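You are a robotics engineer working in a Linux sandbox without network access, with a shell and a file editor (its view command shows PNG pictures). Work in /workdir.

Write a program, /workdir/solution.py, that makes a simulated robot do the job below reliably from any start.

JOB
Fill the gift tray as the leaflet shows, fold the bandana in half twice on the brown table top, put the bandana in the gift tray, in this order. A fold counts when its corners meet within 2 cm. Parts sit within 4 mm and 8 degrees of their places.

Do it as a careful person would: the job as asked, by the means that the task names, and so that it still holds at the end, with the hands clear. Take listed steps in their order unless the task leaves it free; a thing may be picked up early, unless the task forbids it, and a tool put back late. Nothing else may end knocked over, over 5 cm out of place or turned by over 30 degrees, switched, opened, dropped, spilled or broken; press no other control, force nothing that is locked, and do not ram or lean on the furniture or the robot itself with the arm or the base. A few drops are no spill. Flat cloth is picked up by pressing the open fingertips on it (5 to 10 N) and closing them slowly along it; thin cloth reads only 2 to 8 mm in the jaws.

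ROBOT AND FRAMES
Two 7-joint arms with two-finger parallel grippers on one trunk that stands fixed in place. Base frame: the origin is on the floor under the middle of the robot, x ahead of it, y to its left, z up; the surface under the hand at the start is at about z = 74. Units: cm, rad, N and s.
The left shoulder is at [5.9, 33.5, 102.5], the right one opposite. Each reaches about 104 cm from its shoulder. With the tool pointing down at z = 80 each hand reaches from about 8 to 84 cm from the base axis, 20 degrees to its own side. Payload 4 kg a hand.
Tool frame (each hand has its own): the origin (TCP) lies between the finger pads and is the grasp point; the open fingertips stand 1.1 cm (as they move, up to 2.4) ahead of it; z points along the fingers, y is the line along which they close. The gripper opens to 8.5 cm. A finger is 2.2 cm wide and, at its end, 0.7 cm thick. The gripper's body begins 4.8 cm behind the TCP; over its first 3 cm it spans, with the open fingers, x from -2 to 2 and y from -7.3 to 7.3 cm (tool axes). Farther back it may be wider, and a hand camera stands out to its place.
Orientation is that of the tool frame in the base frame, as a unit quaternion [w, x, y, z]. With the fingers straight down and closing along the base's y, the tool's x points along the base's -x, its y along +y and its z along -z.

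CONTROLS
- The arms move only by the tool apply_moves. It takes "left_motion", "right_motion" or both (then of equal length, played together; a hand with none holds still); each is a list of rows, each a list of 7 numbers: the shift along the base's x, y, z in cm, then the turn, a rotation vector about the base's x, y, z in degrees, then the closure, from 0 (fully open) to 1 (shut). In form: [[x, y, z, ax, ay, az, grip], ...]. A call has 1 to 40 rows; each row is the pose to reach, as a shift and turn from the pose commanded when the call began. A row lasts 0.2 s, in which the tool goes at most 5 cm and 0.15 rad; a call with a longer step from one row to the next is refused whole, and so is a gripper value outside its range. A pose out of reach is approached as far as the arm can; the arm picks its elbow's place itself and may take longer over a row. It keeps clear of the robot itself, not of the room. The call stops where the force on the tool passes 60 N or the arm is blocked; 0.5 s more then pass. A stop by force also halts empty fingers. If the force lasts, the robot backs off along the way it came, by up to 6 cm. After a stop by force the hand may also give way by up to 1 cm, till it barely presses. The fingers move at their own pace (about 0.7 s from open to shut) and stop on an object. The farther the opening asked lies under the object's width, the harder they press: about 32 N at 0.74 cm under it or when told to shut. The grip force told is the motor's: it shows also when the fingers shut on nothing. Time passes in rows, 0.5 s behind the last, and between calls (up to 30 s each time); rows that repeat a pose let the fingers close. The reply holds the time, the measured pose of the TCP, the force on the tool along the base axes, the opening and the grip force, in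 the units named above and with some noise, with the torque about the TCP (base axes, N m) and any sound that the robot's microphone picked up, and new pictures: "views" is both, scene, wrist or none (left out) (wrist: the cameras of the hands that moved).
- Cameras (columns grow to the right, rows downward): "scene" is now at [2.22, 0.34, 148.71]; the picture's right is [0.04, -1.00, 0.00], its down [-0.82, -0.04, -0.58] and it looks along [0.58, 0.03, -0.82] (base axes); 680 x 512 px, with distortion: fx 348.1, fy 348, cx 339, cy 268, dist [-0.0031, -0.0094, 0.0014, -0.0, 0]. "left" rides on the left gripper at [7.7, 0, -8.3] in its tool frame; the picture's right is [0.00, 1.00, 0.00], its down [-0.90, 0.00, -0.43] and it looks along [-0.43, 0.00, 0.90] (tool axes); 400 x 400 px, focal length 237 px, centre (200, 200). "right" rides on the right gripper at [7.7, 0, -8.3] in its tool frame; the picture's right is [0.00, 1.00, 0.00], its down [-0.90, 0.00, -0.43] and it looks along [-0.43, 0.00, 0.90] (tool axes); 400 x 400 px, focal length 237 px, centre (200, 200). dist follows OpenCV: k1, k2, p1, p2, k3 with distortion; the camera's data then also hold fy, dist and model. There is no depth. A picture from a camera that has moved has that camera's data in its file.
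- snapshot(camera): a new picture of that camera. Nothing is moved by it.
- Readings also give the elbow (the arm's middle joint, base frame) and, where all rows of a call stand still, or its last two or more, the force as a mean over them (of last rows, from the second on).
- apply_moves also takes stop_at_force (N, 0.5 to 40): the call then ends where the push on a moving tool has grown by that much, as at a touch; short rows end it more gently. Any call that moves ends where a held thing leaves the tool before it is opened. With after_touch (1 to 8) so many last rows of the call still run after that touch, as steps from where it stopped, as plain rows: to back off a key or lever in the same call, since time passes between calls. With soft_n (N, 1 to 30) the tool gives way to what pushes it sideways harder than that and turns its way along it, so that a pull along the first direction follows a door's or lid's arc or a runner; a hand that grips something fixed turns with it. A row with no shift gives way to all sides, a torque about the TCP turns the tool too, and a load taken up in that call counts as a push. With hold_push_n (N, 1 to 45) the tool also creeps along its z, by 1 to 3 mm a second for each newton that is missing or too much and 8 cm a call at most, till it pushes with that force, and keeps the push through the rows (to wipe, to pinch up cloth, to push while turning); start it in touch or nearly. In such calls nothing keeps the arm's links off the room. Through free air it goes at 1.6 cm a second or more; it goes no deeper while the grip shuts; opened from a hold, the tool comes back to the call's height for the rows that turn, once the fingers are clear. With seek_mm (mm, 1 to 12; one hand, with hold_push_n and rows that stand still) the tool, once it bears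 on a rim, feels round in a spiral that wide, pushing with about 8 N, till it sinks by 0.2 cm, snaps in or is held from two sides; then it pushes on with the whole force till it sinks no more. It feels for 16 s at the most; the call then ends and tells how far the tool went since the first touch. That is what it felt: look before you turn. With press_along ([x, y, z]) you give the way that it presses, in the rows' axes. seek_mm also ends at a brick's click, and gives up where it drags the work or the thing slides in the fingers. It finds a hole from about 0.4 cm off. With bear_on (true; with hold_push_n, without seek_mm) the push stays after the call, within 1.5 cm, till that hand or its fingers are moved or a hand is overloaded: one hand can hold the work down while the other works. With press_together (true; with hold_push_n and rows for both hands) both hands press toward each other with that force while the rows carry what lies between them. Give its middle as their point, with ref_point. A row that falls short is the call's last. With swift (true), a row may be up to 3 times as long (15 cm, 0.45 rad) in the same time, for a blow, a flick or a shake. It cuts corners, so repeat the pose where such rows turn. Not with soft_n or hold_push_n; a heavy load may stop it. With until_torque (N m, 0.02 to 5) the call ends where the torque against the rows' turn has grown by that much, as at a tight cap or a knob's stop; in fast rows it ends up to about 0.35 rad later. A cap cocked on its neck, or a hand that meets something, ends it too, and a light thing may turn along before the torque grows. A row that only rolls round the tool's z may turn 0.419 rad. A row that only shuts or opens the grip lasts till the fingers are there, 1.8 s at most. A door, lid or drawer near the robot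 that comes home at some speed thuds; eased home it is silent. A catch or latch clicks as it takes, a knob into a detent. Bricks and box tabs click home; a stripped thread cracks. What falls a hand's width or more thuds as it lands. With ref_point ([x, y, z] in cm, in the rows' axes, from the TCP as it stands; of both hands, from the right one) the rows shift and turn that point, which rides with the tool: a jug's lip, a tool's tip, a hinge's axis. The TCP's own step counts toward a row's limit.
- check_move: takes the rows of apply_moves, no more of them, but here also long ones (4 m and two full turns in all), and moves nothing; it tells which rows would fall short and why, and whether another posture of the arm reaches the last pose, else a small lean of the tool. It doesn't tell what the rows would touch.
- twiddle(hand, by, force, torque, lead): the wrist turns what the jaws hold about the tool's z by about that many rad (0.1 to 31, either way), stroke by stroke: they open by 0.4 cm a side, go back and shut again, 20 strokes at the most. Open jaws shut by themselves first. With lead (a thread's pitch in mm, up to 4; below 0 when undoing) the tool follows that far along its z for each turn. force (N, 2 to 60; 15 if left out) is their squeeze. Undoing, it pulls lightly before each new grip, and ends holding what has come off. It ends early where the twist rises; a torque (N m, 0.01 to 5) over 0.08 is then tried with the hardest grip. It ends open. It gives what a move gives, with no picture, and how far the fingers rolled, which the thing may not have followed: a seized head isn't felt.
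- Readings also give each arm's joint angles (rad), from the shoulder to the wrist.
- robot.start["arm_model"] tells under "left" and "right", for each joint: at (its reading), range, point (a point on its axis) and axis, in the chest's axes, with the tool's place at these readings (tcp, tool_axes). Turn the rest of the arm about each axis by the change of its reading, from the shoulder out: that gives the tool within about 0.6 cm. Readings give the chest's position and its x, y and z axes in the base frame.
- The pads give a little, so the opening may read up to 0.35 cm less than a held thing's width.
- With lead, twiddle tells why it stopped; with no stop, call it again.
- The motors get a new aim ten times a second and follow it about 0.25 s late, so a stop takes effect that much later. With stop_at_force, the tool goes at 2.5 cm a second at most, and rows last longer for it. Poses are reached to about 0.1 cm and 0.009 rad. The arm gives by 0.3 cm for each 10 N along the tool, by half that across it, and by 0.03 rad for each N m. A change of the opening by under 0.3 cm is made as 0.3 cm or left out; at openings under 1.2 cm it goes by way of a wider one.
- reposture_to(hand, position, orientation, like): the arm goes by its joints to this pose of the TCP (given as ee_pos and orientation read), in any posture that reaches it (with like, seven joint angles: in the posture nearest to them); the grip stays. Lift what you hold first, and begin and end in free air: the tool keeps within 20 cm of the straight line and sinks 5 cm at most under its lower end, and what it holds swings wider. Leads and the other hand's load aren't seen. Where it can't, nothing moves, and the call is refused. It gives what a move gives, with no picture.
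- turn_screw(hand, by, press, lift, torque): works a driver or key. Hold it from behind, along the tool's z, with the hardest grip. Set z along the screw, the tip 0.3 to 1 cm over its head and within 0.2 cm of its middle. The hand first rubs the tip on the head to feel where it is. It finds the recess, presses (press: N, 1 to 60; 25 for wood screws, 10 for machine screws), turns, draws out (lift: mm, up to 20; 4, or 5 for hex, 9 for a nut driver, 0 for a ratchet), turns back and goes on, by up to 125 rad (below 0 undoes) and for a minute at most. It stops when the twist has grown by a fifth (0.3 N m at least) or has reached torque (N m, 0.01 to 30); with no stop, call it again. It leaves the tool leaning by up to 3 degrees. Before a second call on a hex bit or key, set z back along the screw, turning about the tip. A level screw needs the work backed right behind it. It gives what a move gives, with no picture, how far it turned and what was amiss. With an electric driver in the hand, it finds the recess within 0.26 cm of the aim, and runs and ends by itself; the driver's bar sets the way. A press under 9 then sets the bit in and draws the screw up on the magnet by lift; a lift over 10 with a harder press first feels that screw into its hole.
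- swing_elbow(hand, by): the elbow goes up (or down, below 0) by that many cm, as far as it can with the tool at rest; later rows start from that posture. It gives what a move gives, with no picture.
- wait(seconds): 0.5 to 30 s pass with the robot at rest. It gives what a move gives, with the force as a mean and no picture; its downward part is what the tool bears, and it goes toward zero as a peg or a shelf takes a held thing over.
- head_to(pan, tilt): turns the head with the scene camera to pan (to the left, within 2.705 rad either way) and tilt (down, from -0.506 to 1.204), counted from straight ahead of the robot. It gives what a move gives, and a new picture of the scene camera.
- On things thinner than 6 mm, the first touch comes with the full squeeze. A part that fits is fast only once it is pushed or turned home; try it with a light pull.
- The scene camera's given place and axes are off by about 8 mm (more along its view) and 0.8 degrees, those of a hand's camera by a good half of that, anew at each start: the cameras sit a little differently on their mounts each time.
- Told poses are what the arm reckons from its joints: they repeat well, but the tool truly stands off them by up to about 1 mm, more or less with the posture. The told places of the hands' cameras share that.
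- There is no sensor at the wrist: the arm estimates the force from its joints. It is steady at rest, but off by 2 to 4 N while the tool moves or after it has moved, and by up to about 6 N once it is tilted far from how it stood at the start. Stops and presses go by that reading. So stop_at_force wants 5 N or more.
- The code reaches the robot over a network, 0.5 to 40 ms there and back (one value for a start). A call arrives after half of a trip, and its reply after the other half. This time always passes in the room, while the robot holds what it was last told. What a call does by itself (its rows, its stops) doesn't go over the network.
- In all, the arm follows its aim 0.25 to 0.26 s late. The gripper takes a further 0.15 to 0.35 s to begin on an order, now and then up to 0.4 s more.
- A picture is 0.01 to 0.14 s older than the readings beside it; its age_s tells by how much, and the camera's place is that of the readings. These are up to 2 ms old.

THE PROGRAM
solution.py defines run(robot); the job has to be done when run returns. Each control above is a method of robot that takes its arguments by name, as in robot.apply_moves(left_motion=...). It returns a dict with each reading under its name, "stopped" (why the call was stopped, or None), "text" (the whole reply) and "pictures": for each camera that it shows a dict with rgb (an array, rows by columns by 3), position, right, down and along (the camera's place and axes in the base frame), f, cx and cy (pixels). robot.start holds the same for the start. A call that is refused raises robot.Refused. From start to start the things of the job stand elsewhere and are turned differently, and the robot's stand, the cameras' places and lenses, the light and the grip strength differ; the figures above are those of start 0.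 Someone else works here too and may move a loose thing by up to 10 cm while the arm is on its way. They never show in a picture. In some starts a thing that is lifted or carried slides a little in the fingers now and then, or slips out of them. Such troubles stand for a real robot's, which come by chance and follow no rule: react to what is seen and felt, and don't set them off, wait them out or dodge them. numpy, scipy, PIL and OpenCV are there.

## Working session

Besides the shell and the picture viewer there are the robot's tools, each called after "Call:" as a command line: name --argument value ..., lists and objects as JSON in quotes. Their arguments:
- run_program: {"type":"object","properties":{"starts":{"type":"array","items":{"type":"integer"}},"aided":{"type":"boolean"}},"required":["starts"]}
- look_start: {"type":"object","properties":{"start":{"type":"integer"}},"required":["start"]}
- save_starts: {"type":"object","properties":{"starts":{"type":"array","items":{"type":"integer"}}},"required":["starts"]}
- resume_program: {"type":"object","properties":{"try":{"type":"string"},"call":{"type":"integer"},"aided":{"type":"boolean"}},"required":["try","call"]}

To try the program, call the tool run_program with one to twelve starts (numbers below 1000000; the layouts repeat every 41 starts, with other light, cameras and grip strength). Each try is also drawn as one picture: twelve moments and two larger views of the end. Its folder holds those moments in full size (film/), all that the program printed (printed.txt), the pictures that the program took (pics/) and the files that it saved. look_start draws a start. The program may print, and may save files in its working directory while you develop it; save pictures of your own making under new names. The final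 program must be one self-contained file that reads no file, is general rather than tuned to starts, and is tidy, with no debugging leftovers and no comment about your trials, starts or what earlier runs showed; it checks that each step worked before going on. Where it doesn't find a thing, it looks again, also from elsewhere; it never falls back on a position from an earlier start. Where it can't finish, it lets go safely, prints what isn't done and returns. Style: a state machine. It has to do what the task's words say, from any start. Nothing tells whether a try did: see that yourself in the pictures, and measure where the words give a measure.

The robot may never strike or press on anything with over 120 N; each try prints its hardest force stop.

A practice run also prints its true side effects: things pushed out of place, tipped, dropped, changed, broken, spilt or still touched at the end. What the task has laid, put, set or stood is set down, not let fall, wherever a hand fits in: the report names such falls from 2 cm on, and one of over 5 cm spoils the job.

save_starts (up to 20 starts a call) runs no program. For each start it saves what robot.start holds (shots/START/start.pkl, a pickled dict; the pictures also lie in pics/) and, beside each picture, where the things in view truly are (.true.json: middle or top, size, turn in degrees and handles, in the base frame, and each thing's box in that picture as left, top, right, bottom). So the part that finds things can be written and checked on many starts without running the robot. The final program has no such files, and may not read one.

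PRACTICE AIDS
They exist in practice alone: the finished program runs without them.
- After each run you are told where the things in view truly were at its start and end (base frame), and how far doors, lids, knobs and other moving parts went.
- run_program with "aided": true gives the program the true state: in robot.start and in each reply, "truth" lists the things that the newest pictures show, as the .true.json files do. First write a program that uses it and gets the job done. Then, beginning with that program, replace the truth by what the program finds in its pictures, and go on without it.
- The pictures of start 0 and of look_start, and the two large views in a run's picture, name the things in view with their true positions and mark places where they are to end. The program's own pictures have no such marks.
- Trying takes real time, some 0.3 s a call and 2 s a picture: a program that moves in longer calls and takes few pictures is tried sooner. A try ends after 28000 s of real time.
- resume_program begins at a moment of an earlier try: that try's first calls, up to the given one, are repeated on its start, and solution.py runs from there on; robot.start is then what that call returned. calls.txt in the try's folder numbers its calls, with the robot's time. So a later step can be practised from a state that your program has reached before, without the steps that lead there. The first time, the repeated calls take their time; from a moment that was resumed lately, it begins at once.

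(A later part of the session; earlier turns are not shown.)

```bash
cd /workdir && cat src/d_motion.py && cat src/e_scene.py
```

```text
# ---------------------------------------------------------------- moving

HANDS, WIDE_OPEN = ('left', 'right'), 8.5
FINGERS_DOWN = np.diag([-1., 1., -1.])
WRIST_TO_TCP, ARM_SPAN = 30.95, (28., 71.5)        # the span from shoulder to wrist in which the arm works well
RESTING_JOINTS = [-.4, .35, .9, 1.7, -.3, 1.2, .3]


class Trouble(Exception):
    """A step that did not work."""


class Stance:
    """A tool pose as its TCP, its yaw (counted on past a full turn) and the lean of the fingers, with the opening."""

    def __init__(self, p, yaw, lean=(0, 0), opening=WIDE_OPEN):
        self.p, self.yaw, self.lean, self.opening = vec(*p), float(yaw), vec(*lean[:2]), opening

    @classmethod
    def of(cls, tool, near_yaw, opening):
        fingers = tool.R[:, 2]
        lean = level(fingers) * angle_between(fingers, -UP)
        upright = turn(np.cross(lean, UP)).T @ tool.R @ FINGERS_DOWN
        return cls(tool.p, nearest_turn(heading(upright[:, 0]), near_yaw), lean, opening)

    @classmethod
    def by_tips(cls, tips, yaw, lean, opening):
        stance = cls(tips, yaw, lean, opening)
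        return stance.but(by=-stance.tool.R[:, 2] * tip_reach(opening))

    @property
    def tool(self):
        return Frame(self.p, turn((self.lean[1], -self.lean[0], 0)) @ turn((0, 0, self.yaw)) @ FINGERS_DOWN)

    def but(self, by=(0, 0, 0), z=None, opening=None):
        p = self.p + by
        return Stance(p if z is None else at_height(p, z), self.yaw, self.lean, self.opening if opening is None else opening)

    def mix(self, other, t):
        """The stance part of the way to another. A lean that has gone round with the yaw does so on the way: the load stays level."""
        spin, lean, final = other.yaw - self.yaw, complex(*self.lean), complex(*other.lean)
        round_with = min((0, np.radians(spin)), key=lambda angle: abs(final * np.exp(-1j * angle) - lean))
        lean = (lean + (final * np.exp(-1j * round_with) - lean) * t) * np.exp(1j * round_with * t)
        return Stance(self.p + (other.p - self.p) * t, self.yaw + spin * t, (lean.real, lean.imag), self.opening + (other.opening - self.opening) * t)

    def steps_to(self, other, step):
        turning = np.hypot(other.yaw - self.yaw, 1.3 * norm(other.lean - self.lean))
        return max(1, int(np.ceil(max(norm(other.p - self.p) / step, turning / min(8, 3 + 4 * step)) - 1e-6)))


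class Arm:
    """The kinematics of one arm, to try a way in thought before going it."""

    def __init__(self, start, hand):
        model, chest = start['arm_model'][hand], Frame(start['chest position'], np.array(start['chest axes']).T)
        self.zero, self.range = vec(*model['at']), np.array(model['range'])
        self.pivots, self.axes = chest(model['point']), [unit(chest.R @ axis) for axis in model['axis']]
        self.tool = chest @ Frame(model['tcp'], Rotation.from_matrix(np.array(model['tool_axes']).T).as_matrix())
        self.shoulder = vec(5.9, 33.5 if hand == 'left' else -33.5, 102.5)

    def bearing(self, p):
        return heading(p - self.shoulder)

    def span(self, tool):
        return norm(tool.p - WRIST_TO_TCP * tool.R[:, 2] - self.shoulder)

    def stance(self, tool, opening):
        """The stance of this tool pose that keeps the last joint nearest to its middle."""
        return Stance.of(tool, self.bearing(tool.p) + 180, opening)

    def braced(self, stance, push):
        """The stance to ask for so that the arm, which gives up and outward, takes this one under a downward push."""
        outward = level(stance.p - self.shoulder) * push
        return Stance(stance.p - .024 * outward - .075 * push * UP, stance.yaw, stance.lean - .05 * outward[:2], stance.opening)

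    def forward(self, q):
        R, shift, pivots, axes = np.eye(3), np.zeros(3), [], []
        for pivot, axis, angle in zip(self.pivots, self.axes, q - self.zero):
            pivots.append(R @ pivot + shift)
            axes.append(R @ axis)
            R = R @ cv2.Rodrigues(axis * angle)[0]
            shift = pivots[-1] - R @ pivot
        p = R @ self.tool.p + shift
        return p, R @ self.tool.R, np.vstack([np.cross(axes, p - np.array(pivots)).T, 30 * np.array(axes).T])

    def follow(self, q, stances):
        """The joint angles at the end of a way through these stances; None where the arm can't go it."""
        q = vec(*q)
        slack = np.minimum(np.minimum(q - self.range[:, 0], self.range[:, 1] - q) - .03, .08)
        for a, b in zip(stances, stances[1:]):
            n = int(np.ceil(a.steps_to(b, 5) / 2))
            for goal in (a.mix(b, (k + 1) / n).tool for k in range(n)):
                for _ in range(10):
                    p, R, J = self.forward(q)
                    miss = np.r_[goal.p - p, 30 * cv2.Rodrigues(goal.R @ R.T)[0].ravel()]
                    if norm(miss) < .15:
                        break
                    q += J.T @ np.linalg.solve(J @ J.T + .5 * np.eye(6), miss * min(1, 6 / norm(miss)))
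                else:
                    return None
                if (q < self.range[:, 0] + slack).any() or (q > self.range[:, 1] - slack).any():
                    return None
        return q


class Body:
    """The robot: its arms, its cameras and its latest readings."""

    def __init__(self, robot):
        self.robot, self.reading = robot, robot.start
        self.arms = {hand: Arm(robot.start, hand) for hand in HANDS}
        self.cameras = {name: Camera() for name in HANDS + ('scene',)}
        self.asked = {hand: WIDE_OPEN for hand in HANDS}

    def joints(self, hand):
        return self.reading[hand + '_joint angles']

    def width(self, hand):
        return self.reading[hand + '_gripper_width']

    def holds(self, hand):
        return self.reading[hand + '_grasp_force'] > 3 and self.width(hand) > .12

    def tool(self, hand):
        w, x, y, z = self.reading[hand + '_orientation']
        return Frame(self.reading[hand + '_ee_pos'], Rotation.from_quat([x, y, z, w]).as_matrix())

    def stance(self, hand):
        tool, roll = self.tool(hand), np.degrees(self.joints(hand)[6]) * (1 if hand == 'right' else -1)
        return Stance.of(tool, self.arms[hand].bearing(tool.p) + 180 + roll, self.asked[hand])

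    def can_go(self, hand, way):
        return self.arms[hand].follow(self.joints(hand), [self.stance(hand)] + way) is not None

    def view(self, name):
        self.reading = {**self.reading, **self.robot.snapshot(camera=name)}
        picture, camera = self.reading['pictures'][name], self.cameras[name]
        if name in HANDS:
            return View(picture, camera, self.tool(name), self.width(name))
        return View(picture, camera, limbs=np.vstack([self.limbs(hand) for hand in HANDS]))

    def limbs(self, hand):
        """Points along an arm, from the trunk to the hand."""
        shoulder, tool = self.arms[hand].shoulder, self.tool(hand)
        joints = [shoulder * (0, .3, 1), shoulder, self.reading[hand + '_elbow'], tool((0, 0, -WRIST_TO_TCP)), tool((0, 0, -5))]
        return np.vstack([np.linspace(a, b, 12) for a, b in zip(joints, joints[1:])])

    def go(self, ways, step=4.5, rest=0, **options):
        """Takes each hand through its list of stances, all in step. Tells why the move was stopped, or None."""
        rows, last = {hand: [] for hand in ways}, {hand: self.stance(hand) for hand in ways}
        for goals in zip(*ways.values()):
            n = max(last[hand].steps_to(goal, step) for hand, goal in zip(ways, goals))
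            for hand, goal in zip(ways, goals):
                rows[hand] += [last[hand].mix(goal, (k + 1) / n) for k in range(n)]
                last[hand] = goal
        rows = {hand: rows[hand] + [last[hand]] * rest for hand in ways}
        while any(rows.values()):
            now = {hand: self.stance(hand) for hand in ways}
            n = min(sum(1 for _ in itertools.takewhile(lambda s: abs(s.yaw - now[hand].yaw) < 160, rows[hand][:40])) for hand in ways)
            stopped = self.send({hand: rows[hand][:n] for hand in ways}, options)
            if stopped:
                return stopped
            if not options and any(norm(self.tool(hand).p - rows[hand][n - 1].p) > 1.5 for hand in ways):
                return 'the arm fell short'
            rows = {hand: rows[hand][n:] for hand in ways}
        return None

    def motions(self, rows):
        tools = {hand: self.tool(hand) for hand in rows}
        return {hand + '_motion': [[*(s.p - tool.p).tolist(), *turn_of(s.tool.R @ tool.R.T).tolist(),
                                    float(np.clip(1 - s.opening / WIDE_OPEN, 0, 1))] for s in rows[hand]] for hand, tool in tools.items()}

    def send(self, rows, options):
        self.reading = self.robot.apply_moves(**self.motions(rows), **options)
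        self.asked.update({hand: stances[-1].opening for hand, stances in rows.items()})
        return self.reading['stopped']

    def can_go_together(self, ways):
        """Asks the robot whether the arms can go these ways in step without meeting."""
        text = self.robot.check_move(**self.motions(ways))['text']
        print('  check', text[:200])  #D
        return 'every row is in reach' in text

    def move(self, hand, *way, **settings):
        """A move through free air, which has to arrive."""
        stopped = self.go({hand: way}, **settings)
        if stopped:
            raise Trouble(f'the {hand} hand was stopped: {stopped}')

    def reposture(self, hand, stance):
        """Takes an arm by its joints to a stance at its side, which also undoes any winding up of its joints."""
        x, y, z, w = Rotation.from_matrix(stance.tool.R).as_quat().tolist()
        self.reading = self.robot.reposture_to(hand=hand, position=stance.p.tolist(), orientation=[w, x, y, z], like=RESTING_JOINTS)

    def grip(self, hand, opening):
        return self.go({hand: [self.stance(hand).but(opening=opening)]})


# ---------------------------------------------------------------- knowing where things are

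CRUISE = 89.                                        # the TCP's height on its way over the table
PARTS = ('divider', 'insert', 'yellow', 'green', 'blue', 'pink', 'pot', 'gold ring', 'silver ring')


def hand_points(opening):
    """Points on the fingers, and on the rest of the hand with its camera, in the tool frame."""
    fingers = []
    for back in (0, .6, 1.3, 2, 2.8, 3.6, 4.4, 5.2, 6, 7):
        thick, half = np.interp(back, (0, 3.6, 4.6, 6), (.75, 1.45, 2.6, 3.1)), np.interp(back, (3.2, 4.2), (1.1, 1.9))
        fingers += [(x * half, side * (opening / 2 + y * thick), tip_reach(opening) - back)
                    for x in (-1, 0, 1) for y in (0, .5, 1) for side in (-1, 1)]
    palm = list(itertools.product((-2, 0, 2), (-2, 0, 2), (-4.8,))) + list(itertools.product((-4, 0, 4), (-6.5, -3, 0, 3, 6.5), (-8,)))
    camera = list(itertools.product((5.8, 7.7, 9.7), (-1.8, 0, 1.8), (-7.5, -11)))
    wrist = [(7.5 * x, 5 * y, z) for x, y, _ in map(towards, range(0, 360, 30)) for z in (-13, -18, -24)]
    return np.array(fingers), np.array(palm + camera + wrist, float)


def in_reach_of_view(spots):
    return (np.abs(spots[:, 0] - 70) < 45) & (np.abs(spots[:, 1] + 8) < 78)


class Scene:
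    """Where the things are, and the looks and ways by which the hands find them."""

    def __init__(self, body):
        self.body, self.things = body, make_things()
        self.placed, self.hosts = {}, {}            # each thing's pose, and for a seated part what it sits in
        self.last_seen = {}
        self.tray, self.insert, self.leaflet = (self.things[name] for name in ('tray', 'insert', 'leaflet'))

    def others(self, *things):
        return {thing: pose for thing, pose in self.placed.items() if thing not in things}

    def put(self, thing, pose):
        """Notes a thing's new pose; what sits in it goes along."""
        if thing in self.placed:
            change = pose @ self.placed[thing].inv
            for rider in [rider for rider, host in self.hosts.items() if host is thing]:
                self.put(rider, change @ self.placed[rider])
        self.placed[thing] = pose

    def riders(self, thing):
        direct = [rider for rider, host in self.hosts.items() if host is thing]
        return direct + [further for rider in direct for further in self.riders(rider)]

    def clearance(self, points, *ignored):
        """The least distance from the points to any thing but the ignored ones, up to 3 cm."""
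        least, middle = 3., points.mean(0)
        extent = norm((points - middle)[:, :2], axis=1).max()
        for thing, pose in self.others(*ignored).items():
            if thing is self.leaflet or norm((pose.p - middle)[:2]) < extent + thing.radius + 5:
                least = min(least, thing.distance(points, pose).min())
        return least

    def floor(self, spots):
        """The height of what a thing would rest on at these places: the tray's floor or the table."""
        if self.tray not in self.placed:
            return TABLE
        local = self.placed[self.tray].inv(np.c_[spots[:, :2], np.zeros(len(spots))])
        return TABLE + TRAY_WALL * (np.abs(local[:, :2]) < np.divide(TRAY_SIZE, 2)).all(1)

    def on_table(self, points):
        """Whether the points lie over the stretch of table that the things first took up."""
        return ((points[:, :2] > self.table[0]) & (points[:, :2] < self.table[1])).all()

    def on_bare_table(self, points):
        return self.on_table(points) and all(cv2.pointPolygonTest(self.cloth_outline, p, True) < -3 for p in points[:, :2].astype(float).tolist())

    # ---- ways

    def off_the_leaflet(self, stance):
        """The stance, drawn back from the leaflet far enough for the hand to turn there."""
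        if self.leaflet not in self.placed:
            return stance
        pose = self.placed[self.leaflet]
        offset, back = stance.p - pose.p, level(pose.R[:, 2])
        near = offset @ back + 13 - .45 * (stance.p[2] - 8 - TABLE)
        return stance.but(by=-back * near) if near > 0 and abs(offset @ pose.R[:, 0]) < 36 else stance

    def way(self, start, goal, cruise=CRUISE):
        """Up, across and down from one stance to another."""
        low, high = (stance.but(z=max(stance.p[2], cruise)) for stance in (start, goal))
        way = [low, self.off_the_leaflet(low), self.off_the_leaflet(high).but(opening=goal.opening), high, goal]
        return [b for a, b in zip([start] + way, way) if norm(a.p - b.p) + abs(a.yaw - b.yaw) > .05] or [goal]

    def travel(self, hand, goal, cruise=CRUISE, rest=1):
        self.body.move(hand, *self.way(self.body.stance(hand), goal, cruise), rest=rest)

    def park(self, *hands):
        """Takes hands out to their sides, clear of the things and of the head's view."""
        for hand in hands:
            now, p = self.body.stance(hand), vec(26, 68 if hand == 'left' else -68, 100)
            clear = self.off_the_leaflet(now.but(z=94)).but(z=max(now.p[2], 94))
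            if norm(clear.p - now.p) > 2:
                self.body.go({hand: self.way(now, clear)})
            self.body.reposture(hand, Stance(p, self.body.arms[hand].bearing(p) + 180))

    def look(self, point, height, yaw=None, hand='right'):
        """A picture from over a point, with the wrist turned as near to yaw (from the arm's bearing) as it can be."""
        arm, now = self.body.arms[hand], self.body.stance(hand)
        bearing, outward = arm.bearing(point), level(point - arm.shoulder)
        yaw = np.clip(now.yaw - bearing, 50, 310) if yaw is None else yaw
        for lean, spin in sorted(itertools.product((0, 10, 20, 30, 40, 50, -15), (0, 30, -30, 70, -70, 120, -120)),
                                 key=lambda choice: 2.5 * abs(choice[0]) + abs(choice[1])):
            stance = Stance(point, bearing + yaw + spin, outward * lean, now.opening)
            stance = stance.but(by=-stance.tool.R[:, 2] * height)
            if (ARM_SPAN[0] < arm.span(stance.tool) < ARM_SPAN[1]
                    and self.clearance(stance.tool(np.vstack(hand_points(now.opening)))) > 2
                    and self.body.can_go(hand, self.way(now, stance))):
                self.travel(hand, stance)
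                return self.body.view(hand)
        raise Trouble('there is no place to look from')

    # ---- finding

    def settle(self, views, thing, pose):
        """A resting thing's pose refined on the edges in the pictures, how many of them agree, and their share."""
        def refined(start):
            placed = {**self.placed, thing: start}
            placed.update({rider: start @ self.placed[thing].inv @ self.placed[rider] for rider in self.riders(thing)})
            agreeing, share = fit(views, placed, {thing: (start, ON_THE_TABLE)})[thing]
            return placed[thing], agreeing, share

        best = refined(pose)
        for _ in range(2):
            if not .3 < best[2] < .9:
                break
            shifts = [best[0].R @ towards(angle) * thing.grain / 2 for angle in range(0, 360, 90)]
            other = max((refined(best[0].shifted(at_height(shift, 0))) for shift in shifts), key=lambda result: result[1])
            if other[1] < 1.1 * best[1]:
                break
            best = other
        return best

    def find(self, thing, views, near=None, within=14., lying=False):
        """Searches the pictures for a thing, and keeps its pose if it shows well enough."""
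        finder, refuted = Finder(thing, views, self.others(thing, *self.riders(thing), *[self.tray] * lying)), []

        def allowed(spots):
            chosen = in_reach_of_view(spots) if near is None else norm((spots - near)[:, :2], axis=1) < within
            return np.all([chosen] + [norm((spots - spot)[:, :2], axis=1) > thing.radius for spot in refuted], 0)

        for _ in range(3):
            found = finder.search(allowed, self.floor if thing is not self.tray else lambda spots: TABLE, thing.rests if lying else None)
            if found is None:
                break
            _, coloured, pose = found
            flips = sorted([pose, pose @ frame(yaw=180)], key=lambda flip: -flip.R[:, 0] @ self.placed.get(thing, pose).R[:, 0])
            flips = flips if thing is self.insert else flips[:1]
            pose, agreeing, share = max((self.settle(views, thing, p) for p in flips), key=lambda result: result[1])
            print('  found', thing.name, round(found[0]), round(found[1], 2), agreeing, round(share, 2), pose.p, round(heading(pose.R[:, 0]), 1))  #D
            if coloured > .35 and share > (.78 if views[0].camera.calibrated and thing is not self.tray else .5) and agreeing >= 12:
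                self.put(thing, pose)
                return True
            refuted.append(pose.p)
        return False

    def confirm(self, thing, view, strict=False):
        """Whether the picture shows a thing about where it is thought to be; if so, its pose is refined."""
        pose, agreeing, share = self.settle([view], thing, self.placed[thing])
        print('  confirm', thing.name, agreeing, round(share, 2), pose.p - self.placed[thing].p)  #D
        if strict or norm(pose.p - self.placed[thing].p) > .6:
            if agreeing < 40 or share < .8:
                return False
        elif agreeing < 15 or share < (.55 if thing is self.tray else .68):
            return False
        self.put(thing, pose)
        return True

    def update(self, view, wanted=None):
        """Checks the wanted part and the loose ones in plain view; one that has been moved is sought, or else forgotten."""
        for thing in [self.things[name] for name in PARTS]:
            if thing in self.placed and thing not in self.hosts:
                points = self.placed[thing](thing.points)
                plain = norm(points.mean(0) - view.eye.p) < 32 and view.sees(points, self.others(thing)).mean() > .7
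                if (plain or thing is wanted) and not self.confirm(thing, view):
                    if not self.find(thing, [view], self.placed[thing].p):
                        print('! lost', thing.name)  #D
                        self.forget(thing, self.placed[thing].p)

    def locate(self, thing):
        """Looks for a part from place after place: first where it was, then all over the table."""
        near, edge = self.last_seen.get(thing), self.table[0, 0]
        places = [(vec(edge + 10 + 20 * row, 15 - 24 * k, TABLE), 26, 100 + 160 * ((row + k) % 2)) for row in (0, 1) for k in range(4)]
        places.sort(key=lambda place: norm(place[0] - (self.home if near is None else near)))
        views = []
        for point, height, yaw in ([] if near is None else [(near, 17, None), (near, 24, 130)]) + places:
            views.append(self.look(at_height(point, TABLE), height, yaw))
            if self.find(thing, views[-2:], lying=near is not None):
                return
        raise Trouble(f'the {thing.name} is nowhere to be seen')

    def track_tray(self):
        """Makes sure of the tray's place, and seeks it if it has been moved. Gives the picture that showed it."""
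        for height, yaw in ((24, None), (30, 120), (30, 240)):
            view = self.look(self.placed[self.tray].p, height, yaw)
            if self.confirm(self.tray, view) or self.find(self.tray, [view], self.placed[self.tray].p):
                return view
        raise Trouble('the tray is not to be seen')

    def forget(self, thing, near):
        """Notes that a part is not where it should be, and about where to seek it."""
        self.placed.pop(thing, None)
        self.hosts.pop(thing, None)
        self.last_seen[thing] = near

    def overview(self):
        """Finds the large things from the head, with both hands out of the way."""
        self.park(*HANDS)
        large = [self.things[name] for name in ('insert', 'divider', 'tray')]
        for pan, tilt in ((-.1, .95), (-.45, .85), (.25, 1.05)):
            self.body.robot.head_to(pan=pan, tilt=tilt)
            view = self.body.view('scene')
            if all([thing in self.placed or self.find(thing, [view]) for thing in large]):
                leaflet = find_leaflet(view, self.placed)
                if leaflet:
                    self.placed[self.leaflet] = leaflet
                    return view
        raise Trouble('not found: ' + ', '.join(thing.name for thing in large + [self.leaflet] if thing not in self.placed))

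    def calibrate(self, views, things):
        """Finds the error of a camera's mount from its pictures of large things."""
        camera, matches = views[0].camera, []
        rough = dict(self.placed)
        for view, thing in itertools.product(views, things):
            kept = self.placed[thing]
            if view.sees(kept(thing.points), {}).mean() > .75 and self.find(thing, [view], kept.p, 4):
                if angle_between(self.placed[thing].R[:, 0], rough[thing].R[:, 0]) < 8:
                    matches.append(Match(view, thing, self.placed, 1))
                else:
                    self.placed[thing] = kept
        priors = {thing: (self.placed[thing], ON_THE_TABLE) for thing in things}
        for sigma in (40, 10, 3):
            solve(matches, self.placed, priors, sigma, camera)
        camera.calibrated = True
        for thing in things:
            fit(views, self.placed, priors, camera, (3, 2))
            self.placed[thing] = self.settle(views, thing, self.placed[thing])[0]
        return fit(views, self.placed, priors, camera, (3, 2, 1.4, 1, 1))

    def survey(self, attempt):
        """Finds all things to a fraction of a millimetre, and the error of the right hand's camera with them."""
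        self.placed, self.body.cameras['right'] = {}, Camera()
        overview = self.overview()
        middle, tray = self.placed[self.insert].p, self.placed[self.tray].p
        self.home = middle
        looks = (tray, 27, 170), (middle + (-3, -3, 0), 28, 80), (middle, 14, 110), (middle, 14, 250), (middle + (-3, 8, 0), 28, 280)
        views = [self.look(point, height, yaw + 25 * attempt * (-1) ** attempt) for point, height, yaw in looks]
        views[0].take_colours_from(self.placed[self.tray])
        result = self.calibrate(views, [self.insert, self.tray, self.things['divider']])
        print('mount', views[0].camera.mount, [(t.name, r) for t, r in result.items()])  #D
        if min(share for _, share in result.values()) < .55:
            raise Trouble('the pictures do not agree with one another')
        ribs = rib_signs(views, self.placed, self.tray)
        print('ribs', ribs)  #D
        if ribs < 1:
            self.placed[self.tray] = self.placed[self.tray].turned((0, 0, 180))
        for name in ('green', 'blue', 'pink', 'yellow', 'pot', 'gold ring', 'silver ring'):
            self.find(self.things[name], views)
        known = [thing for thing in self.placed if thing is not self.leaflet]
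        fit(views, self.placed, {thing: (self.placed[thing], ON_THE_TABLE) for thing in known}, views[0].camera, (2, 1.4, 1))
        print('mount', views[0].camera.mount)  #D
        self.map_table(overview)

    def map_table(self, overview):
        _, labels, blobs, _ = cv2.connectedComponentsWithStats(overview.cloth().astype(np.uint8))
        rows, columns = np.nonzero(labels == 1 + blobs[1:, cv2.CC_STAT_AREA].argmax())
        cloth = overview.ground(np.c_[columns, rows], TABLE)
        taken = np.vstack([cloth] + [pose(thing.points) for thing, pose in self.placed.items()])
        self.cloth_middle, self.cloth_outline = cloth.mean(0), cv2.convexHull(cloth[:, :2].astype(np.float32))
        self.table = np.array([taken.min(0), taken.max(0)])[:, :2]
        grid = np.array(list(itertools.product(range(25, 90, 3), range(-80, 30, 3), [TABLE])))
        self.table_spots = np.array([spot for spot in grid if self.on_bare_table(spot[None])])
```

```bash
cd /workdir && cat src/f_parts.py
```

```text
# ---------------------------------------------------------------- handling the parts

PAD_DEPTH = .9                                      # a part is held this far behind the fingertips
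EASY_REACH = 68.                                    # from the shoulder, with the fingers straight down
SLACK, RELEASE = 1.6, 1.1                           # how much wider than a part the fingers open to take and to leave it
WALL_OPENING = 1.8                                  # their opening over a wall of the tray


class Seat:
    """Where a part belongs: its host, its pose there, how deep it goes in and how far above the floor it is let go."""

    def __init__(self, host, pose, depth, early=0.):
        self.host, self.pose, self.depth, self.early = host, pose, depth, early


SEATS = {
    'divider': Seat('tray', frame(0, SLOT_Y, TRAY_WALL), TRAY_HEIGHT - TRAY_WALL),
    'insert': Seat('tray', frame(0, INSERT_Y, TRAY_WALL), TRAY_HEIGHT - TRAY_WALL, early=1.1),   # no finger fits beside it
    **{name: Seat('insert', frame(x, 0, INSERT_TOP - POCKET_DEPTH), POCKET_DEPTH) for name, x in POCKET_X.items()},
    'pot': Seat('insert', frame(WELL_X, 0, INSERT_TOP - WELL_DEPTH), WELL_DEPTH),
    'gold ring': Seat('insert', frame(PEG_X, 0, INSERT_TOP), PEG_TOP - INSERT_TOP),
    'silver ring': Seat('insert', frame(PEG_X, 0, INSERT_TOP + RING_HEIGHT), PEG_TOP - INSERT_TOP - RING_HEIGHT)}


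def lead_in(name, attempt):
    """The poses by which a part passes the rim of its seat, from where its foot is level with that rim."""
    if name == 'divider':
        # One end, then the other, sweeps across its slot as it sinks; the first end is kept against its wall.
        end, poses = vec(-10.45, 0, 0), []
        for t in np.linspace(0, 1, 37):
            poses.append(Frame((.2, .22 * np.sin(6 * np.pi * t), .25 - .8 * t), turn((0, -3, 0))))
        for t in np.linspace(0, 1, 37):
            poses.append(Frame((-.2 - .2 * t, 0, -.55 - .1 * t), turn((0, 2.4 * (t - 1), .9 * np.sin(6 * np.pi * t)))))
        return [Frame(end) @ pose @ Frame(-end) for pose in poses]
    if name == 'insert':
        # Its outer edge dips in first and is laid against the wall, which leaves the other one clear of the ribs.
        edge = vec(0, 2.8, 0)
        return [Frame(edge + (0, y, z), turn((roll, 0, 0))) @ Frame(-edge)
                for y, z, roll in ((-.15, 1, -6), (-.15, -.3, -6), (.35, -.35, -6), (.45, -.8, 0))]
    aside = towards(135 * attempt) * min(.04 * attempt, .16)
    return [Frame(aside + z * UP) for z in (.4, -.5)]


# Where a part may be gripped: the point between the pads, the line they close along, the width, and a cost.
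ALONG, ACROSS = vec(1, 0, 0), vec(0, 1, 0)
GRIPS = {
    'divider': [((x, 0, z), ACROSS, 1.2, cost + z - 1.9) for x, cost in ((-2.2, 0), (-4.5, 1), (2.5, 2.5), (5, 3.5)) for z in (1.9, 2.6)],
    'insert': [((x, 0, z), side * ACROSS, 5.6, abs(x) / 3 + 3.65 - z) for x in (0, 2, -2, 4, -4) for z in (3.65, 2.5) for side in (1, -1)],
    **dict.fromkeys(POCKET_X, [((0, 0, 2.85), ACROSS, 1.6, 0), ((0, 0, 3.15), ACROSS, 1.6, .5),
                               ((0, 0, 2), ACROSS, 1.6, 1), ((0, 0, 2.4), ALONG, 2.4, 1.5)]),
    'pot': [((0, 0, 2.75), ACROSS, 3.2, 0), ((0, 0, 3.05), ACROSS, 3.2, .7), ((0, 0, 1.9), ACROSS, 3.2, 1)],
    **dict.fromkeys(('gold ring', 'silver ring'), [((0, 0, 1.15), ACROSS, 2.6, 0), ((0, 0, 1.45), ACROSS, 2.6, .8),
                                                   ((0, 0, 1.7), ACROSS, 2.6, 2)])}


AS_TAKEN, SLID = ((.2, .06, .04), (.4, .5, .5)), ((.04, .06, .5), (.4, 2, .5))   # how a part may sit in the fingers


class Plan:
    """How a part is taken and where it goes: the tool in the part's frame at either end, and the spin of the part."""

    def __init__(self, thing, width, hold, taking, spin, goal):
        self.thing, self.width, self.hold, self.taking, self.spin, self.goal = thing, width, hold, taking, spin, goal
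        self.final = False                          # whether the goal is the part's seat
        self.squeeze = 0 if thing.name == 'divider' else width - .35    # the others are held gently: the insert would crush
        self.opening = min(width + SLACK + angle_between(hold.R[:, 1], taking.R[:, 1]) / 25, WIDE_OPEN)


class Planner:
    """Chooses how the right hand grips a thing so that it can both take it and leave it."""

    def __init__(self, body, scene):
        self.body, self.scene, self.arm = body, scene, body.arms['right']

    def strain(self, tool):
        """How awkward a tool pose is for the arm."""
        lean, span = angle_between(tool.R[:, 2], -UP), max(self.arm.span(tool), self.arm.span(tool.shifted(7 * UP)))
        if lean > 52 or span > ARM_SPAN[1] or self.arm.span(tool) < ARM_SPAN[0]:
            return np.inf
        twist = (heading(-tool.R[:, 0]) - self.arm.bearing(tool.p)) % 360 - 180
        return (lean / 18) ** 2 + (twist / 140) ** 4 + max(span - 68, 0) / 3

    def room(self, thing, pose, tool, openings):
        """How far the hand stays from the table and from other things as it goes in and out."""
        fingers, rest = (np.vstack(group) for group in zip(*map(hand_points, openings)))
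        points = tool(np.vstack([fingers, rest]))
        swept = np.vstack([points, points + 2 * UP, points + 4.5 * UP, points - 2.5 * tool.R[:, 2], points - 5 * tool.R[:, 2]])
        return min(self.scene.clearance(swept, thing), thing.distance(tool(rest), pose).min()), points[:, 2].min() - TABLE

    def crowding(self, *grasp):
        beside, below = self.room(*grasp)
        return .25 / beside if min(beside, below) > .12 else np.inf

    def holds(self, thing):
        """The ways to hold a thing: cost, the tool in the thing's frame, and the width between the pads."""
        upright = self.scene.placed[thing].R[2, 2] > .8
        for (point, closing, width, cost), back in itertools.product(GRIPS[thing.name], (0,) if upright else (0, .5, 1)):
            for angle in (0, 10, -10, 20, -20, 30, -30, 45, -45, 60, -60, 90, -90, 120, -120, 135, -135, 180):
                fingers = turn(closing * angle) @ -UP
                axes = np.c_[np.cross(closing, fingers), closing, fingers]
                yield cost + back, Frame(point + fingers * (PAD_DEPTH - back - tip_reach(width)), axes), width
        if thing.name == 'insert':
            # At the end of the arm's reach the fingers lean across it: one lies on its upper edge, the other's tip on its side.
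            for x, side, skew in itertools.product((0, 3, -3), (1, -1), (10, -10, 18, -18)):
                axes = turn((skew, 0, 0)) @ frame(yaw=90 - 90 * side).R @ FINGERS_DOWN
                down = PAD_DEPTH + 5.6 * np.sin(np.radians(abs(skew)))
                tips = vec(x, -2.8 * np.sign(skew), INSERT_TOP - down)
                width = 5.6 * np.cos(np.radians(skew)) + down * np.sin(np.radians(abs(skew)))
                yield 2 + abs(x) / 3, Frame(tips + axes @ (0, side * np.sign(skew) * width / 2, -tip_reach(width)), axes), width

    def takings(self, thing, hold, width):
        """The tool poses that lead to a hold, with their costs: the narrow divider squares itself to leaning fingers."""
        pivot = Frame((0, 0, tip_reach(width) - PAD_DEPTH))
        return [(hold @ pivot.turned((skew, 0, 0)) @ pivot.inv, 2 * bool(skew) + abs(skew) / 8)
                for skew in ((0, 12, -12, 22, -22, 32, -32) if thing.name == 'divider' else (0,))]

    def devise(self, thing, goals):
        """The easiest plan that takes a part to one of the goals (pose, cost); None if there is none."""
        pose, queue, order = self.scene.placed[thing], [], itertools.count()
        for cost, hold, width in self.holds(thing):
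            picks = sorted(((c + self.strain(pose @ frame(yaw=spin) @ taking), spin, taking) for spin in thing.spins
                            for taking, c in self.takings(thing, hold, width)), key=lambda entry: entry[0])
            if picks[0][0] < np.inf:
                places = sorted(((c + 1.5 * self.strain(goal @ hold), goal) for goal, c in goals), key=lambda entry: entry[0])
                heapq.heappush(queue, (cost + picks[0][0] + places[0][0], next(order), (cost, hold, width, picks, places)))
        tried = 0
        while queue and queue[0][0] < np.inf and tried < 60:
            total, _, entry = heapq.heappop(queue)
            if isinstance(entry, Plan):
                tried += 1
                if self.body.can_go('right', self.way_of(entry)):
                    print('  plan', thing.name, round(total, 1), entry.hold.p, 'lean', *[s.lean for s in self.stances(entry)], 'yaw', *[round(s.yaw) for s in self.stances(entry)])  #D
                    return entry
                continue
            cost, hold, width, picks, places = entry
            places = [(c + self.crowding(thing, goal, goal @ hold, (width, width + RELEASE)), goal) for c, goal in places[:16] if c < np.inf]
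            for c, spin, taking in picks[:16] if min(c for c, _ in places) < np.inf else []:
                plans = [(d, Plan(thing, width, hold, taking, spin, goal)) for d, goal in places if c + d < np.inf]
                if plans:
                    c += self.crowding(thing, pose, pose @ frame(yaw=spin) @ taking, (width, plans[0][1].opening))
                for d, plan in plans:
                    take, leave = self.stances(plan)
                    heapq.heappush(queue, (cost + c + d + abs(take.yaw - leave.yaw) / 400, next(order), plan))
        return None

    def stances(self, plan):
        taken = self.scene.placed[plan.thing] @ frame(yaw=plan.spin)
        return self.arm.stance(taken @ plan.taking, plan.opening), self.arm.stance(plan.goal @ plan.hold, plan.squeeze)

    def way_of(self, plan):
        take, leave = self.stances(plan)
        before = take.but(by=-7 * take.tool.R[:, 2])
        return self.scene.way(self.body.stance('right'), before) + [take] + self.scene.way(take, leave)

    def seat_goals(self, thing):
        seat = SEATS[thing.name]
        pose = (self.scene.placed[self.scene.things[seat.host]] @ seat.pose).shifted(seat.early * UP)
        return [(pose @ frame(yaw=spin), 0) for spin in thing.spins]

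    def free_goals(self, thing, rest=Frame()):
        """Free places in easy reach, on the table or in the tray, where a part may stand to be gripped anew."""
        scene, goals = self.scene, []
        spots = np.vstack([scene.table_spots, scene.placed[scene.tray]((0, BED_Y, 0))])
        for spot, z in zip(spots, scene.floor(spots)):
            cost = (norm((spot - self.arm.shoulder)[:2]) - 52) ** 2 / 80
            for yaw in range(0, 360, 30) if cost < 3 and scene.clearance(at_height(spot, TABLE + 2)[None], thing) > 2.9 else ():
                pose = frame(spot[0], spot[1], z, yaw) @ rest
                points = pose(thing.points[::3])
                room = scene.clearance(at_level(points, TABLE + 2.5), thing)
                if room > 1.5 and scene.on_bare_table(points):
                    goals.append((pose, cost + 6 / room))
        return sorted(goals, key=lambda goal: goal[1])[:72]


class Handler(Planner):
    """Picks and places rigid things with the right hand."""

    def __init__(self, body, scene):
        super().__init__(body, scene)
        self.plan = self.grip = None                # grip: the held part in the tool frame
        self.tray_home = None                       # where the tray stood before the hand first moved it

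    def take(self, plan):
        """Looks at the part once more from close by, and grips it. False if it has to be planned anew."""
        body, scene, thing = self.body, self.scene, plan.thing
        take, expected = self.stances(plan)[0], scene.placed[thing]
        scene.travel('right', take.but(by=-7 * take.tool.R[:, 2]))
        scene.update(body.view('right'), thing)
        pose = scene.placed.get(thing)
        if pose is None or norm(pose.p - expected.p) > .7 or norm(turn_of(pose.R @ expected.R.T)) > 8:
            return False
        pose = pose @ frame(yaw=plan.spin)
        take = Stance.of(pose @ plan.taking, take.yaw, take.opening)
        body.move('right', take.but(by=-4 * take.tool.R[:, 2]))
        body.go({'right': [take]}, step=.5, rest=1, stop_at_force=7)
        tool = body.tool('right')
        if norm(tool.p - take.p) < .45:
            body.grip('right', plan.squeeze)
        print('  take', tool.p - take.p, 'width', body.width('right'), body.reading['right_grasp_force'])  #D
        if not body.holds('right') or abs(body.width('right') - plan.width + .1) > .35:
            self.let_go(plan.opening, -take.tool.R[:, 2])
            return False
        squared = tool @ plan.taking.inv @ plan.hold
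        self.plan, self.grip = plan, Frame(squared.inv(pose.p) * (1, 0, 1) + plan.hold.inv.p * ACROSS, plan.hold.R.T)
        return True

    def lift(self):
        del self.scene.placed[self.plan.thing]
        self.body.move('right', self.body.stance('right').but(by=1.5 * UP), step=.75)

    def let_go(self, opening, away=UP):
        self.body.grip('right', opening)
        self.grip, stance = None, self.body.stance('right')
        self.body.move('right', stance.but(by=2.5 * away), stance.but(by=7 * away), step=2, rest=1)

    def inspect(self, view):
        """Measures how the part sits in the fingers: as it was, or slid down or swung about the pads since."""
        thing, tool, pose = self.plan.thing, view.tool, view.tool @ self.grip
        if not self.body.holds('right'):
            raise Trouble(f'the {thing.name} has slipped from the fingers')
        axes = np.c_[np.cross(tool.R[:, 1], UP), tool.R[:, 1], UP]
        levelled = thing.name == 'divider'          # its swing hardly shows, and is taken out by touch

        def fitted(start, play):
            placed = {**self.scene.placed, thing: start}
            shifts, turns = play[0], np.multiply(play[1], (1, .05 if levelled else 1, 1))
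            return (*fit([view], placed, {thing: (start, freedom(shifts, turns, axes))})[thing], placed[thing])

        best = fitted(pose, AS_TAKEN)
        if not levelled and (best[1] < .7 or norm(best[2].p - pose.p) > .2):
            pads = tool @ Frame((0, 0, tip_reach(self.plan.width) - PAD_DEPTH))
            starts = [((pads @ Frame(R=turn((0, swing, 0))) @ pads.inv @ pose).shifted(-drop * UP), abs(swing) + 10 * drop)
                      for swing in (0, 7, -7, 16, -16, 28, -28) for drop in (0, .45, .9)]
            fits = [(fitted(start, SLID), change) for start, change in starts]
            slid = max(fits, key=lambda entry: entry[0][0] * (1 - entry[1] / 150))[0]
            print('  slid?', best[:2], slid[:2])  #D
            best = slid if slid[0] > .9 * best[0] else best
        grip = self.grip  #D
        if best[1] > .55:
            self.grip = tool.inv @ best[2]
        print('  held', best[0], round(best[1], 2), self.grip.p - grip.p, turn_of(self.grip.R @ grip.R.T))  #D

    def measure(self, host):
        """Fits the held part and its host in the same picture, so that the camera's errors drop out."""
        scene, view = self.scene, self.body.view('right')
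        self.inspect(view)
        placed = {**scene.placed, self.plan.thing: view.tool @ self.grip}
        agreeing, share = fit([view], placed, {host: (placed[host], freedom((.3, .3, .05), (.1, .1, 2)))})[host]
        print('  host', agreeing, round(share, 2), placed[host].p - scene.placed[host].p, turn_of(placed[host].R @ scene.placed[host].R.T))  #D
        if agreeing >= 20 and share > .65:
            scene.put(host, placed[host])
        return share > .5

    def stance_for(self, pose):
        """The stance that has the held part at this pose."""
        return Stance.of(pose @ self.grip.inv, self.arm.stance(self.plan.goal @ self.plan.hold, 0).yaw, self.plan.squeeze)

    def touch_down(self, pose, force=6):
        """Lowers the held part on a pose until it bears. Tells how far above that pose it then is."""
        goal = self.stance_for(pose)
        self.body.go({'right': [goal.but(by=-.5 * UP)]}, step=.25, stop_at_force=force)
        return self.body.tool('right').p[2] - goal.p[2]

    def felt(self, short):
        """Takes note that the held part hangs lower than was thought."""
        self.grip = self.grip.shifted(self.body.tool('right').R.T @ (-short * UP))

    def can_leave(self, goal):
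        tool, width = goal @ self.grip.inv, self.plan.width
        return self.strain(tool) < np.inf and min(self.room(self.plan.thing, goal, tool, (width, width + RELEASE))) > -.12

    def set_down(self):
        """Stands the held part on a free place."""
        scene, plan, thing = self.scene, self.plan, self.plan.thing
        self.body.move('right', self.body.stance('right').but(z=CRUISE), rest=1)
        self.inspect(self.body.view('right'))
        goals = sorted(self.free_goals(thing), key=lambda goal: goal[1] + self.strain(goal[0] @ self.grip.inv))
        for plan.goal in sorted([plan.goal] * (not plan.final) + [goal for goal, _ in goals], key=lambda goal: not self.can_leave(goal)):
            above = self.stance_for(plan.goal.shifted(2.5 * UP))
            if self.body.can_go('right', scene.way(self.body.stance('right'), above)):
                scene.travel('right', above)
                short = self.touch_down(plan.goal)
                print('! set down', thing.name, plan.goal.p, round(short, 2))  #D
                scene.placed[thing] = plan.goal
                return self.let_go(min(plan.width + SLACK, WIDE_OPEN))
        raise Trouble(f'there is no place to set the {thing.name} down')

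    def level_divider(self, spin):
        """Presses the divider on the tray's end wall, which swings it level in the fingers and tells how low it hangs."""
        wall = self.scene.placed[self.scene.tray] @ frame(0, (TRAY_SIZE[1] - TRAY_WALL) / 2, TRAY_HEIGHT) @ spin
        self.grip = Frame(self.grip.p, self.plan.hold.R.T)
        self.scene.travel('right', self.stance_for(wall.shifted(4 * UP)))
        short = self.touch_down(wall.shifted(-.8 * UP), 18) - .8
        print('  level', round(short, 2), self.body.reading['right_force'])  #D
        self.felt(np.clip(short + .05, -.5, .5))

    def steering(self, thing):
        """How a small part is moved aside as it sinks: against the arm's give, and so that it takes the insert to its place."""
        tray, off = self.scene.placed[self.scene.tray], self.misfit(self.scene.insert)[0][0]
        return -tray.R[:, 0] * np.clip(off, -.25, .25) * ('ring' not in thing.name) - .1 * level(self.body.tool('right').p - self.arm.shoulder)

    def seat(self):
        """Carries the held part to its seat and sets it in. False if it is still held, and needs another grip."""
        body, scene, plan = self.body, self.scene, self.plan
        thing, seat = plan.thing, SEATS[plan.thing.name]
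        host = scene.things[seat.host]
        spin, small = Frame(R=(scene.placed[host] @ seat.pose).R.T @ plan.goal.R), host is scene.insert

        def from_rim(pose):
            return (scene.placed[host] @ seat.pose).shifted(seat.depth * UP) @ spin @ pose

        for attempt in range(7 if small else 3):
            if thing.name == 'divider':
                if not attempt:
                    scene.travel('right', self.stance_for(from_rim(frame(z=10))))
                    self.measure(host)
                self.level_divider(spin)
            if not (attempt and small):
                scene.travel('right', self.stance_for(from_rim(frame(z=4 if small else 10))))
                if not self.measure(host):
                    raise Trouble(f'the {host.name} is not where it was')
            body.move('right', self.stance_for(from_rim(frame(z=1.5 if small else 2.5))), step=2, rest=1)
            if small:
                self.measure(host)
            if not self.can_leave(from_rim(frame(z=seat.early - seat.depth))):
                print('! cannot leave', thing.name)  #D
                return False
            way = [self.stance_for(from_rim(pose)) for pose in lead_in(thing.name, attempt)]
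            aside = (way[-1].p - self.stance_for(from_rim(Frame())).p) * (1, 1, 0)
            steer = self.steering(thing) if small else 0
            bottom = from_rim(frame(z=seat.early - seat.depth)).shifted(aside + steer)
            if body.go({'right': way[:1]}, step=.4, rest=1, stop_at_force=6) or \
                    body.go({'right': way[1:]}, step=.15, stop_at_force=6 if small else 14):
                short = body.tool('right').p[2] - self.stance_for(bottom).p[2]
            else:
                short = self.touch_down(bottom.shifted(.5 * bool(seat.early) * UP)) + .5 * bool(seat.early)
                if .3 < short < .8:
                    short = self.touch_down(bottom.shifted(.5 * UP), 9) + .5
            print('  seat', thing.name, round(short, 2), body.reading['right_force'])  #D
            if short < .7:
                scene.put(host, scene.placed[host].shifted(steer + .1 * level(bottom.p - self.arm.shoulder) if small else .7 * aside))
                scene.placed[thing], scene.hosts[thing] = scene.placed[host] @ seat.pose @ spin, host
                self.let_go(plan.width + RELEASE)
                return True
            print('! rim', thing.name, attempt, round(short, 2))  #D
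            if small and short > seat.depth - .1:
                self.felt(short - seat.depth + .05)
            body.move('right', self.stance_for(from_rim(frame(z=1.5 if small else 4))), step=1)
        return False

    def misfit(self, thing):
        """How far a part is off its seat, in the seat's axes, and by how many degrees it is turned or tipped from it."""
        seat = SEATS[thing.name]
        miss = (self.scene.placed[self.scene.things[seat.host]] @ seat.pose).inv @ self.scene.placed[thing]
        return miss.p, min(norm(turn_of(miss.R @ frame(yaw=spin).R)) for spin in thing.spins) * (len(thing.spins) < 3)

    def sits(self, thing, views):
        """Whether one of the pictures shows a part in its seat."""
        scene, expected = self.scene, self.scene.placed[thing]
        for view in views:
            if scene.hosts[thing] is scene.insert:
                scene.confirm(scene.tray, view, strict=True)
            scene.confirm(scene.hosts[thing], view)
            if scene.confirm(thing, view):
                shift, angle = self.misfit(thing)
                print('  sits', thing.name, shift, round(angle, 1))  #D
                if abs(shift[1]) < .3 and (angle < 1.5 if thing.name == 'divider' else angle < 8 and abs(shift[0]) < .6):
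                    return True
                scene.put(thing, expected)
        return False

    def looks_at(self, thing):
        """Pictures of a part that has just been left: from where the hand is, which won't do for the divider, and from the sides."""
        stance = self.body.stance('right')
        yaw = stance.yaw - self.arm.bearing(stance.p)
        if thing.name != 'divider':
            yield self.body.view('right')
        for spin in sorted((90, -90), key=lambda spin: abs(yaw + spin - 180)):
            yield self.scene.look(self.scene.placed[thing].p, 17, (yaw + spin) % 360)

    def centre_insert(self):
        """Slides the insert to its place, by a part that sits in it."""
        scene = self.scene
        for thing in [scene.things[name] for name in ('pot', *POCKET_X)]:
            plan = self.devise(thing, [(scene.placed[thing] @ frame(yaw=spin), 0) for spin in thing.spins])
            if plan and self.take(plan):
                shift = -1.2 * self.misfit(scene.insert)[0][0] * scene.placed[scene.tray].R[:, 0]
                self.body.move('right', self.body.stance('right').but(by=shift), step=.1, rest=1)
                scene.put(scene.insert, scene.placed[scene.insert].shifted(shift))
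                return self.let_go(plan.width + RELEASE)

    # ---- the tray

    def tray_way(self, goal):
        """The poses by which the tray slides to a goal; None if something is in its way."""
        scene, pose = self.scene, self.scene.placed[self.scene.tray]
        way = [pose.shifted(t * (goal.p - pose.p)).turned(t * turn_of(goal.R @ pose.R.T)) for t in np.linspace(0, 1, 7)]
        room = [scene.clearance(step(scene.tray.edges[:, :3]), scene.tray, *scene.riders(scene.tray)) for step in way]
        return way if min(room) > min(2, room[0] - .1) else None

    def nearer_poses(self):
        """Poses of the tray that bring all its places into easy reach, the nearest first; none if they are in reach."""
        pose = self.scene.placed[self.scene.tray]
        places = pose([(POCKET_X['yellow'], INSERT_Y, 0), (PEG_X, INSERT_Y, 0)])

        def excess(shift):
            return norm((places + shift - self.arm.shoulder)[:, :2], axis=1).max() - EASY_REACH

        shifts = [length * towards(angle) for length in range(1, 17) for angle in range(100, 261, 10) if excess(0) > 1.5]
        return [pose.shifted(shift) for shift in sorted(shifts, key=lambda s: norm(s) + 4 * max(excess(s), 0))]

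    def turned_poses(self):
        """Poses of the tray that are turned and shifted from its own, the nearest first."""
        changes = sorted(itertools.product(range(-90, 91, 15), range(-12, 17, 4)), key=lambda change: abs(change[0]) + 4 * abs(change[1]))
        return [self.scene.placed[self.scene.tray].turned(angle * UP).shifted(vec(x, 0, 0)) for angle, x in changes[1:]]

    def wall_grips(self, way):
        """The hand's stances along a way of the tray, for each grip on a wall that will do, the easiest first."""
        tray, half, options = self.scene.tray, (np.array(TRAY_SIZE) - TRAY_WALL) / 2, []
        grips = [((side * half[0], y), 90) for side in (-1, 1) for y in (-10, -5, 0)]
        grips += [((x, side * half[1]), 0) for side in (-1, 1) for x in (-6, 0, 6)]
        for (point, yaw), flip, lean in itertools.product(grips, (0, 180), (0, 25, -25)):
            axes = frame(yaw=yaw + flip).R @ turn((0, lean, 0)) @ FINGERS_DOWN
            tools = [pose @ Frame(vec(*point, 1.6) - axes[:, 2] * tip_reach(0), axes) for pose in way]
            lever = norm(np.cross(tools[0].p - way[0].p, way[-1].p - way[0].p)) / max(norm(way[-1].p - way[0].p), 5)
            cost = self.strain(tools[0]) + self.strain(tools[-1]) + lever / 4
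            if cost < np.inf:
                stances = [self.arm.stance(tools[0], 0)]
                for tool in tools[1:]:
                    stances.append(Stance.of(tool, stances[-1].yaw, 0))
                options.append((cost + self.crowding(tray, way[0], tools[0], (WALL_OPENING,)), stances))
        return [stances for cost, stances in sorted(options, key=lambda option: option[0]) if cost < np.inf]

    def slide_tray(self, goals):
        """Takes the tray by a wall and slides it over the table, to the first of the goals that it can get to."""
        body, scene, pose = self.body, self.scene, self.scene.placed[self.scene.tray]
        for way in itertools.islice(filter(None, map(self.tray_way, goals)), 8):
            for stances in self.wall_grips(way):
                take = stances[0].but(opening=WALL_OPENING)
                if not body.can_go('right', scene.way(body.stance('right'), take.but(by=7 * UP)) + stances):
                    continue
                scene.travel('right', take.but(by=7 * UP))
                if not scene.confirm(scene.tray, body.view('right')):
                    raise Trouble('the tray is not where it was')
                body.move('right', take.but(by=3 * UP))
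                if not body.go({'right': [take]}, step=.5, stop_at_force=7):
                    self.tray_home = self.tray_home or pose
                    body.grip('right', 0)
                    body.go({'right': stances[1:]}, step=.8, rest=1)
                    now = body.stance('right')
                    scene.put(scene.tray, min(zip(way, stances), key=lambda step: norm(step[1].p - now.p))[0])
                    print('! slid', pose.p[:2], round(heading(pose.R[:, 0])), way[-1].p[:2], round(heading(way[-1].R[:, 0])), now.lean)  #D
                return self.let_go(WALL_OPENING)
        raise Trouble('the tray cannot be moved')
```

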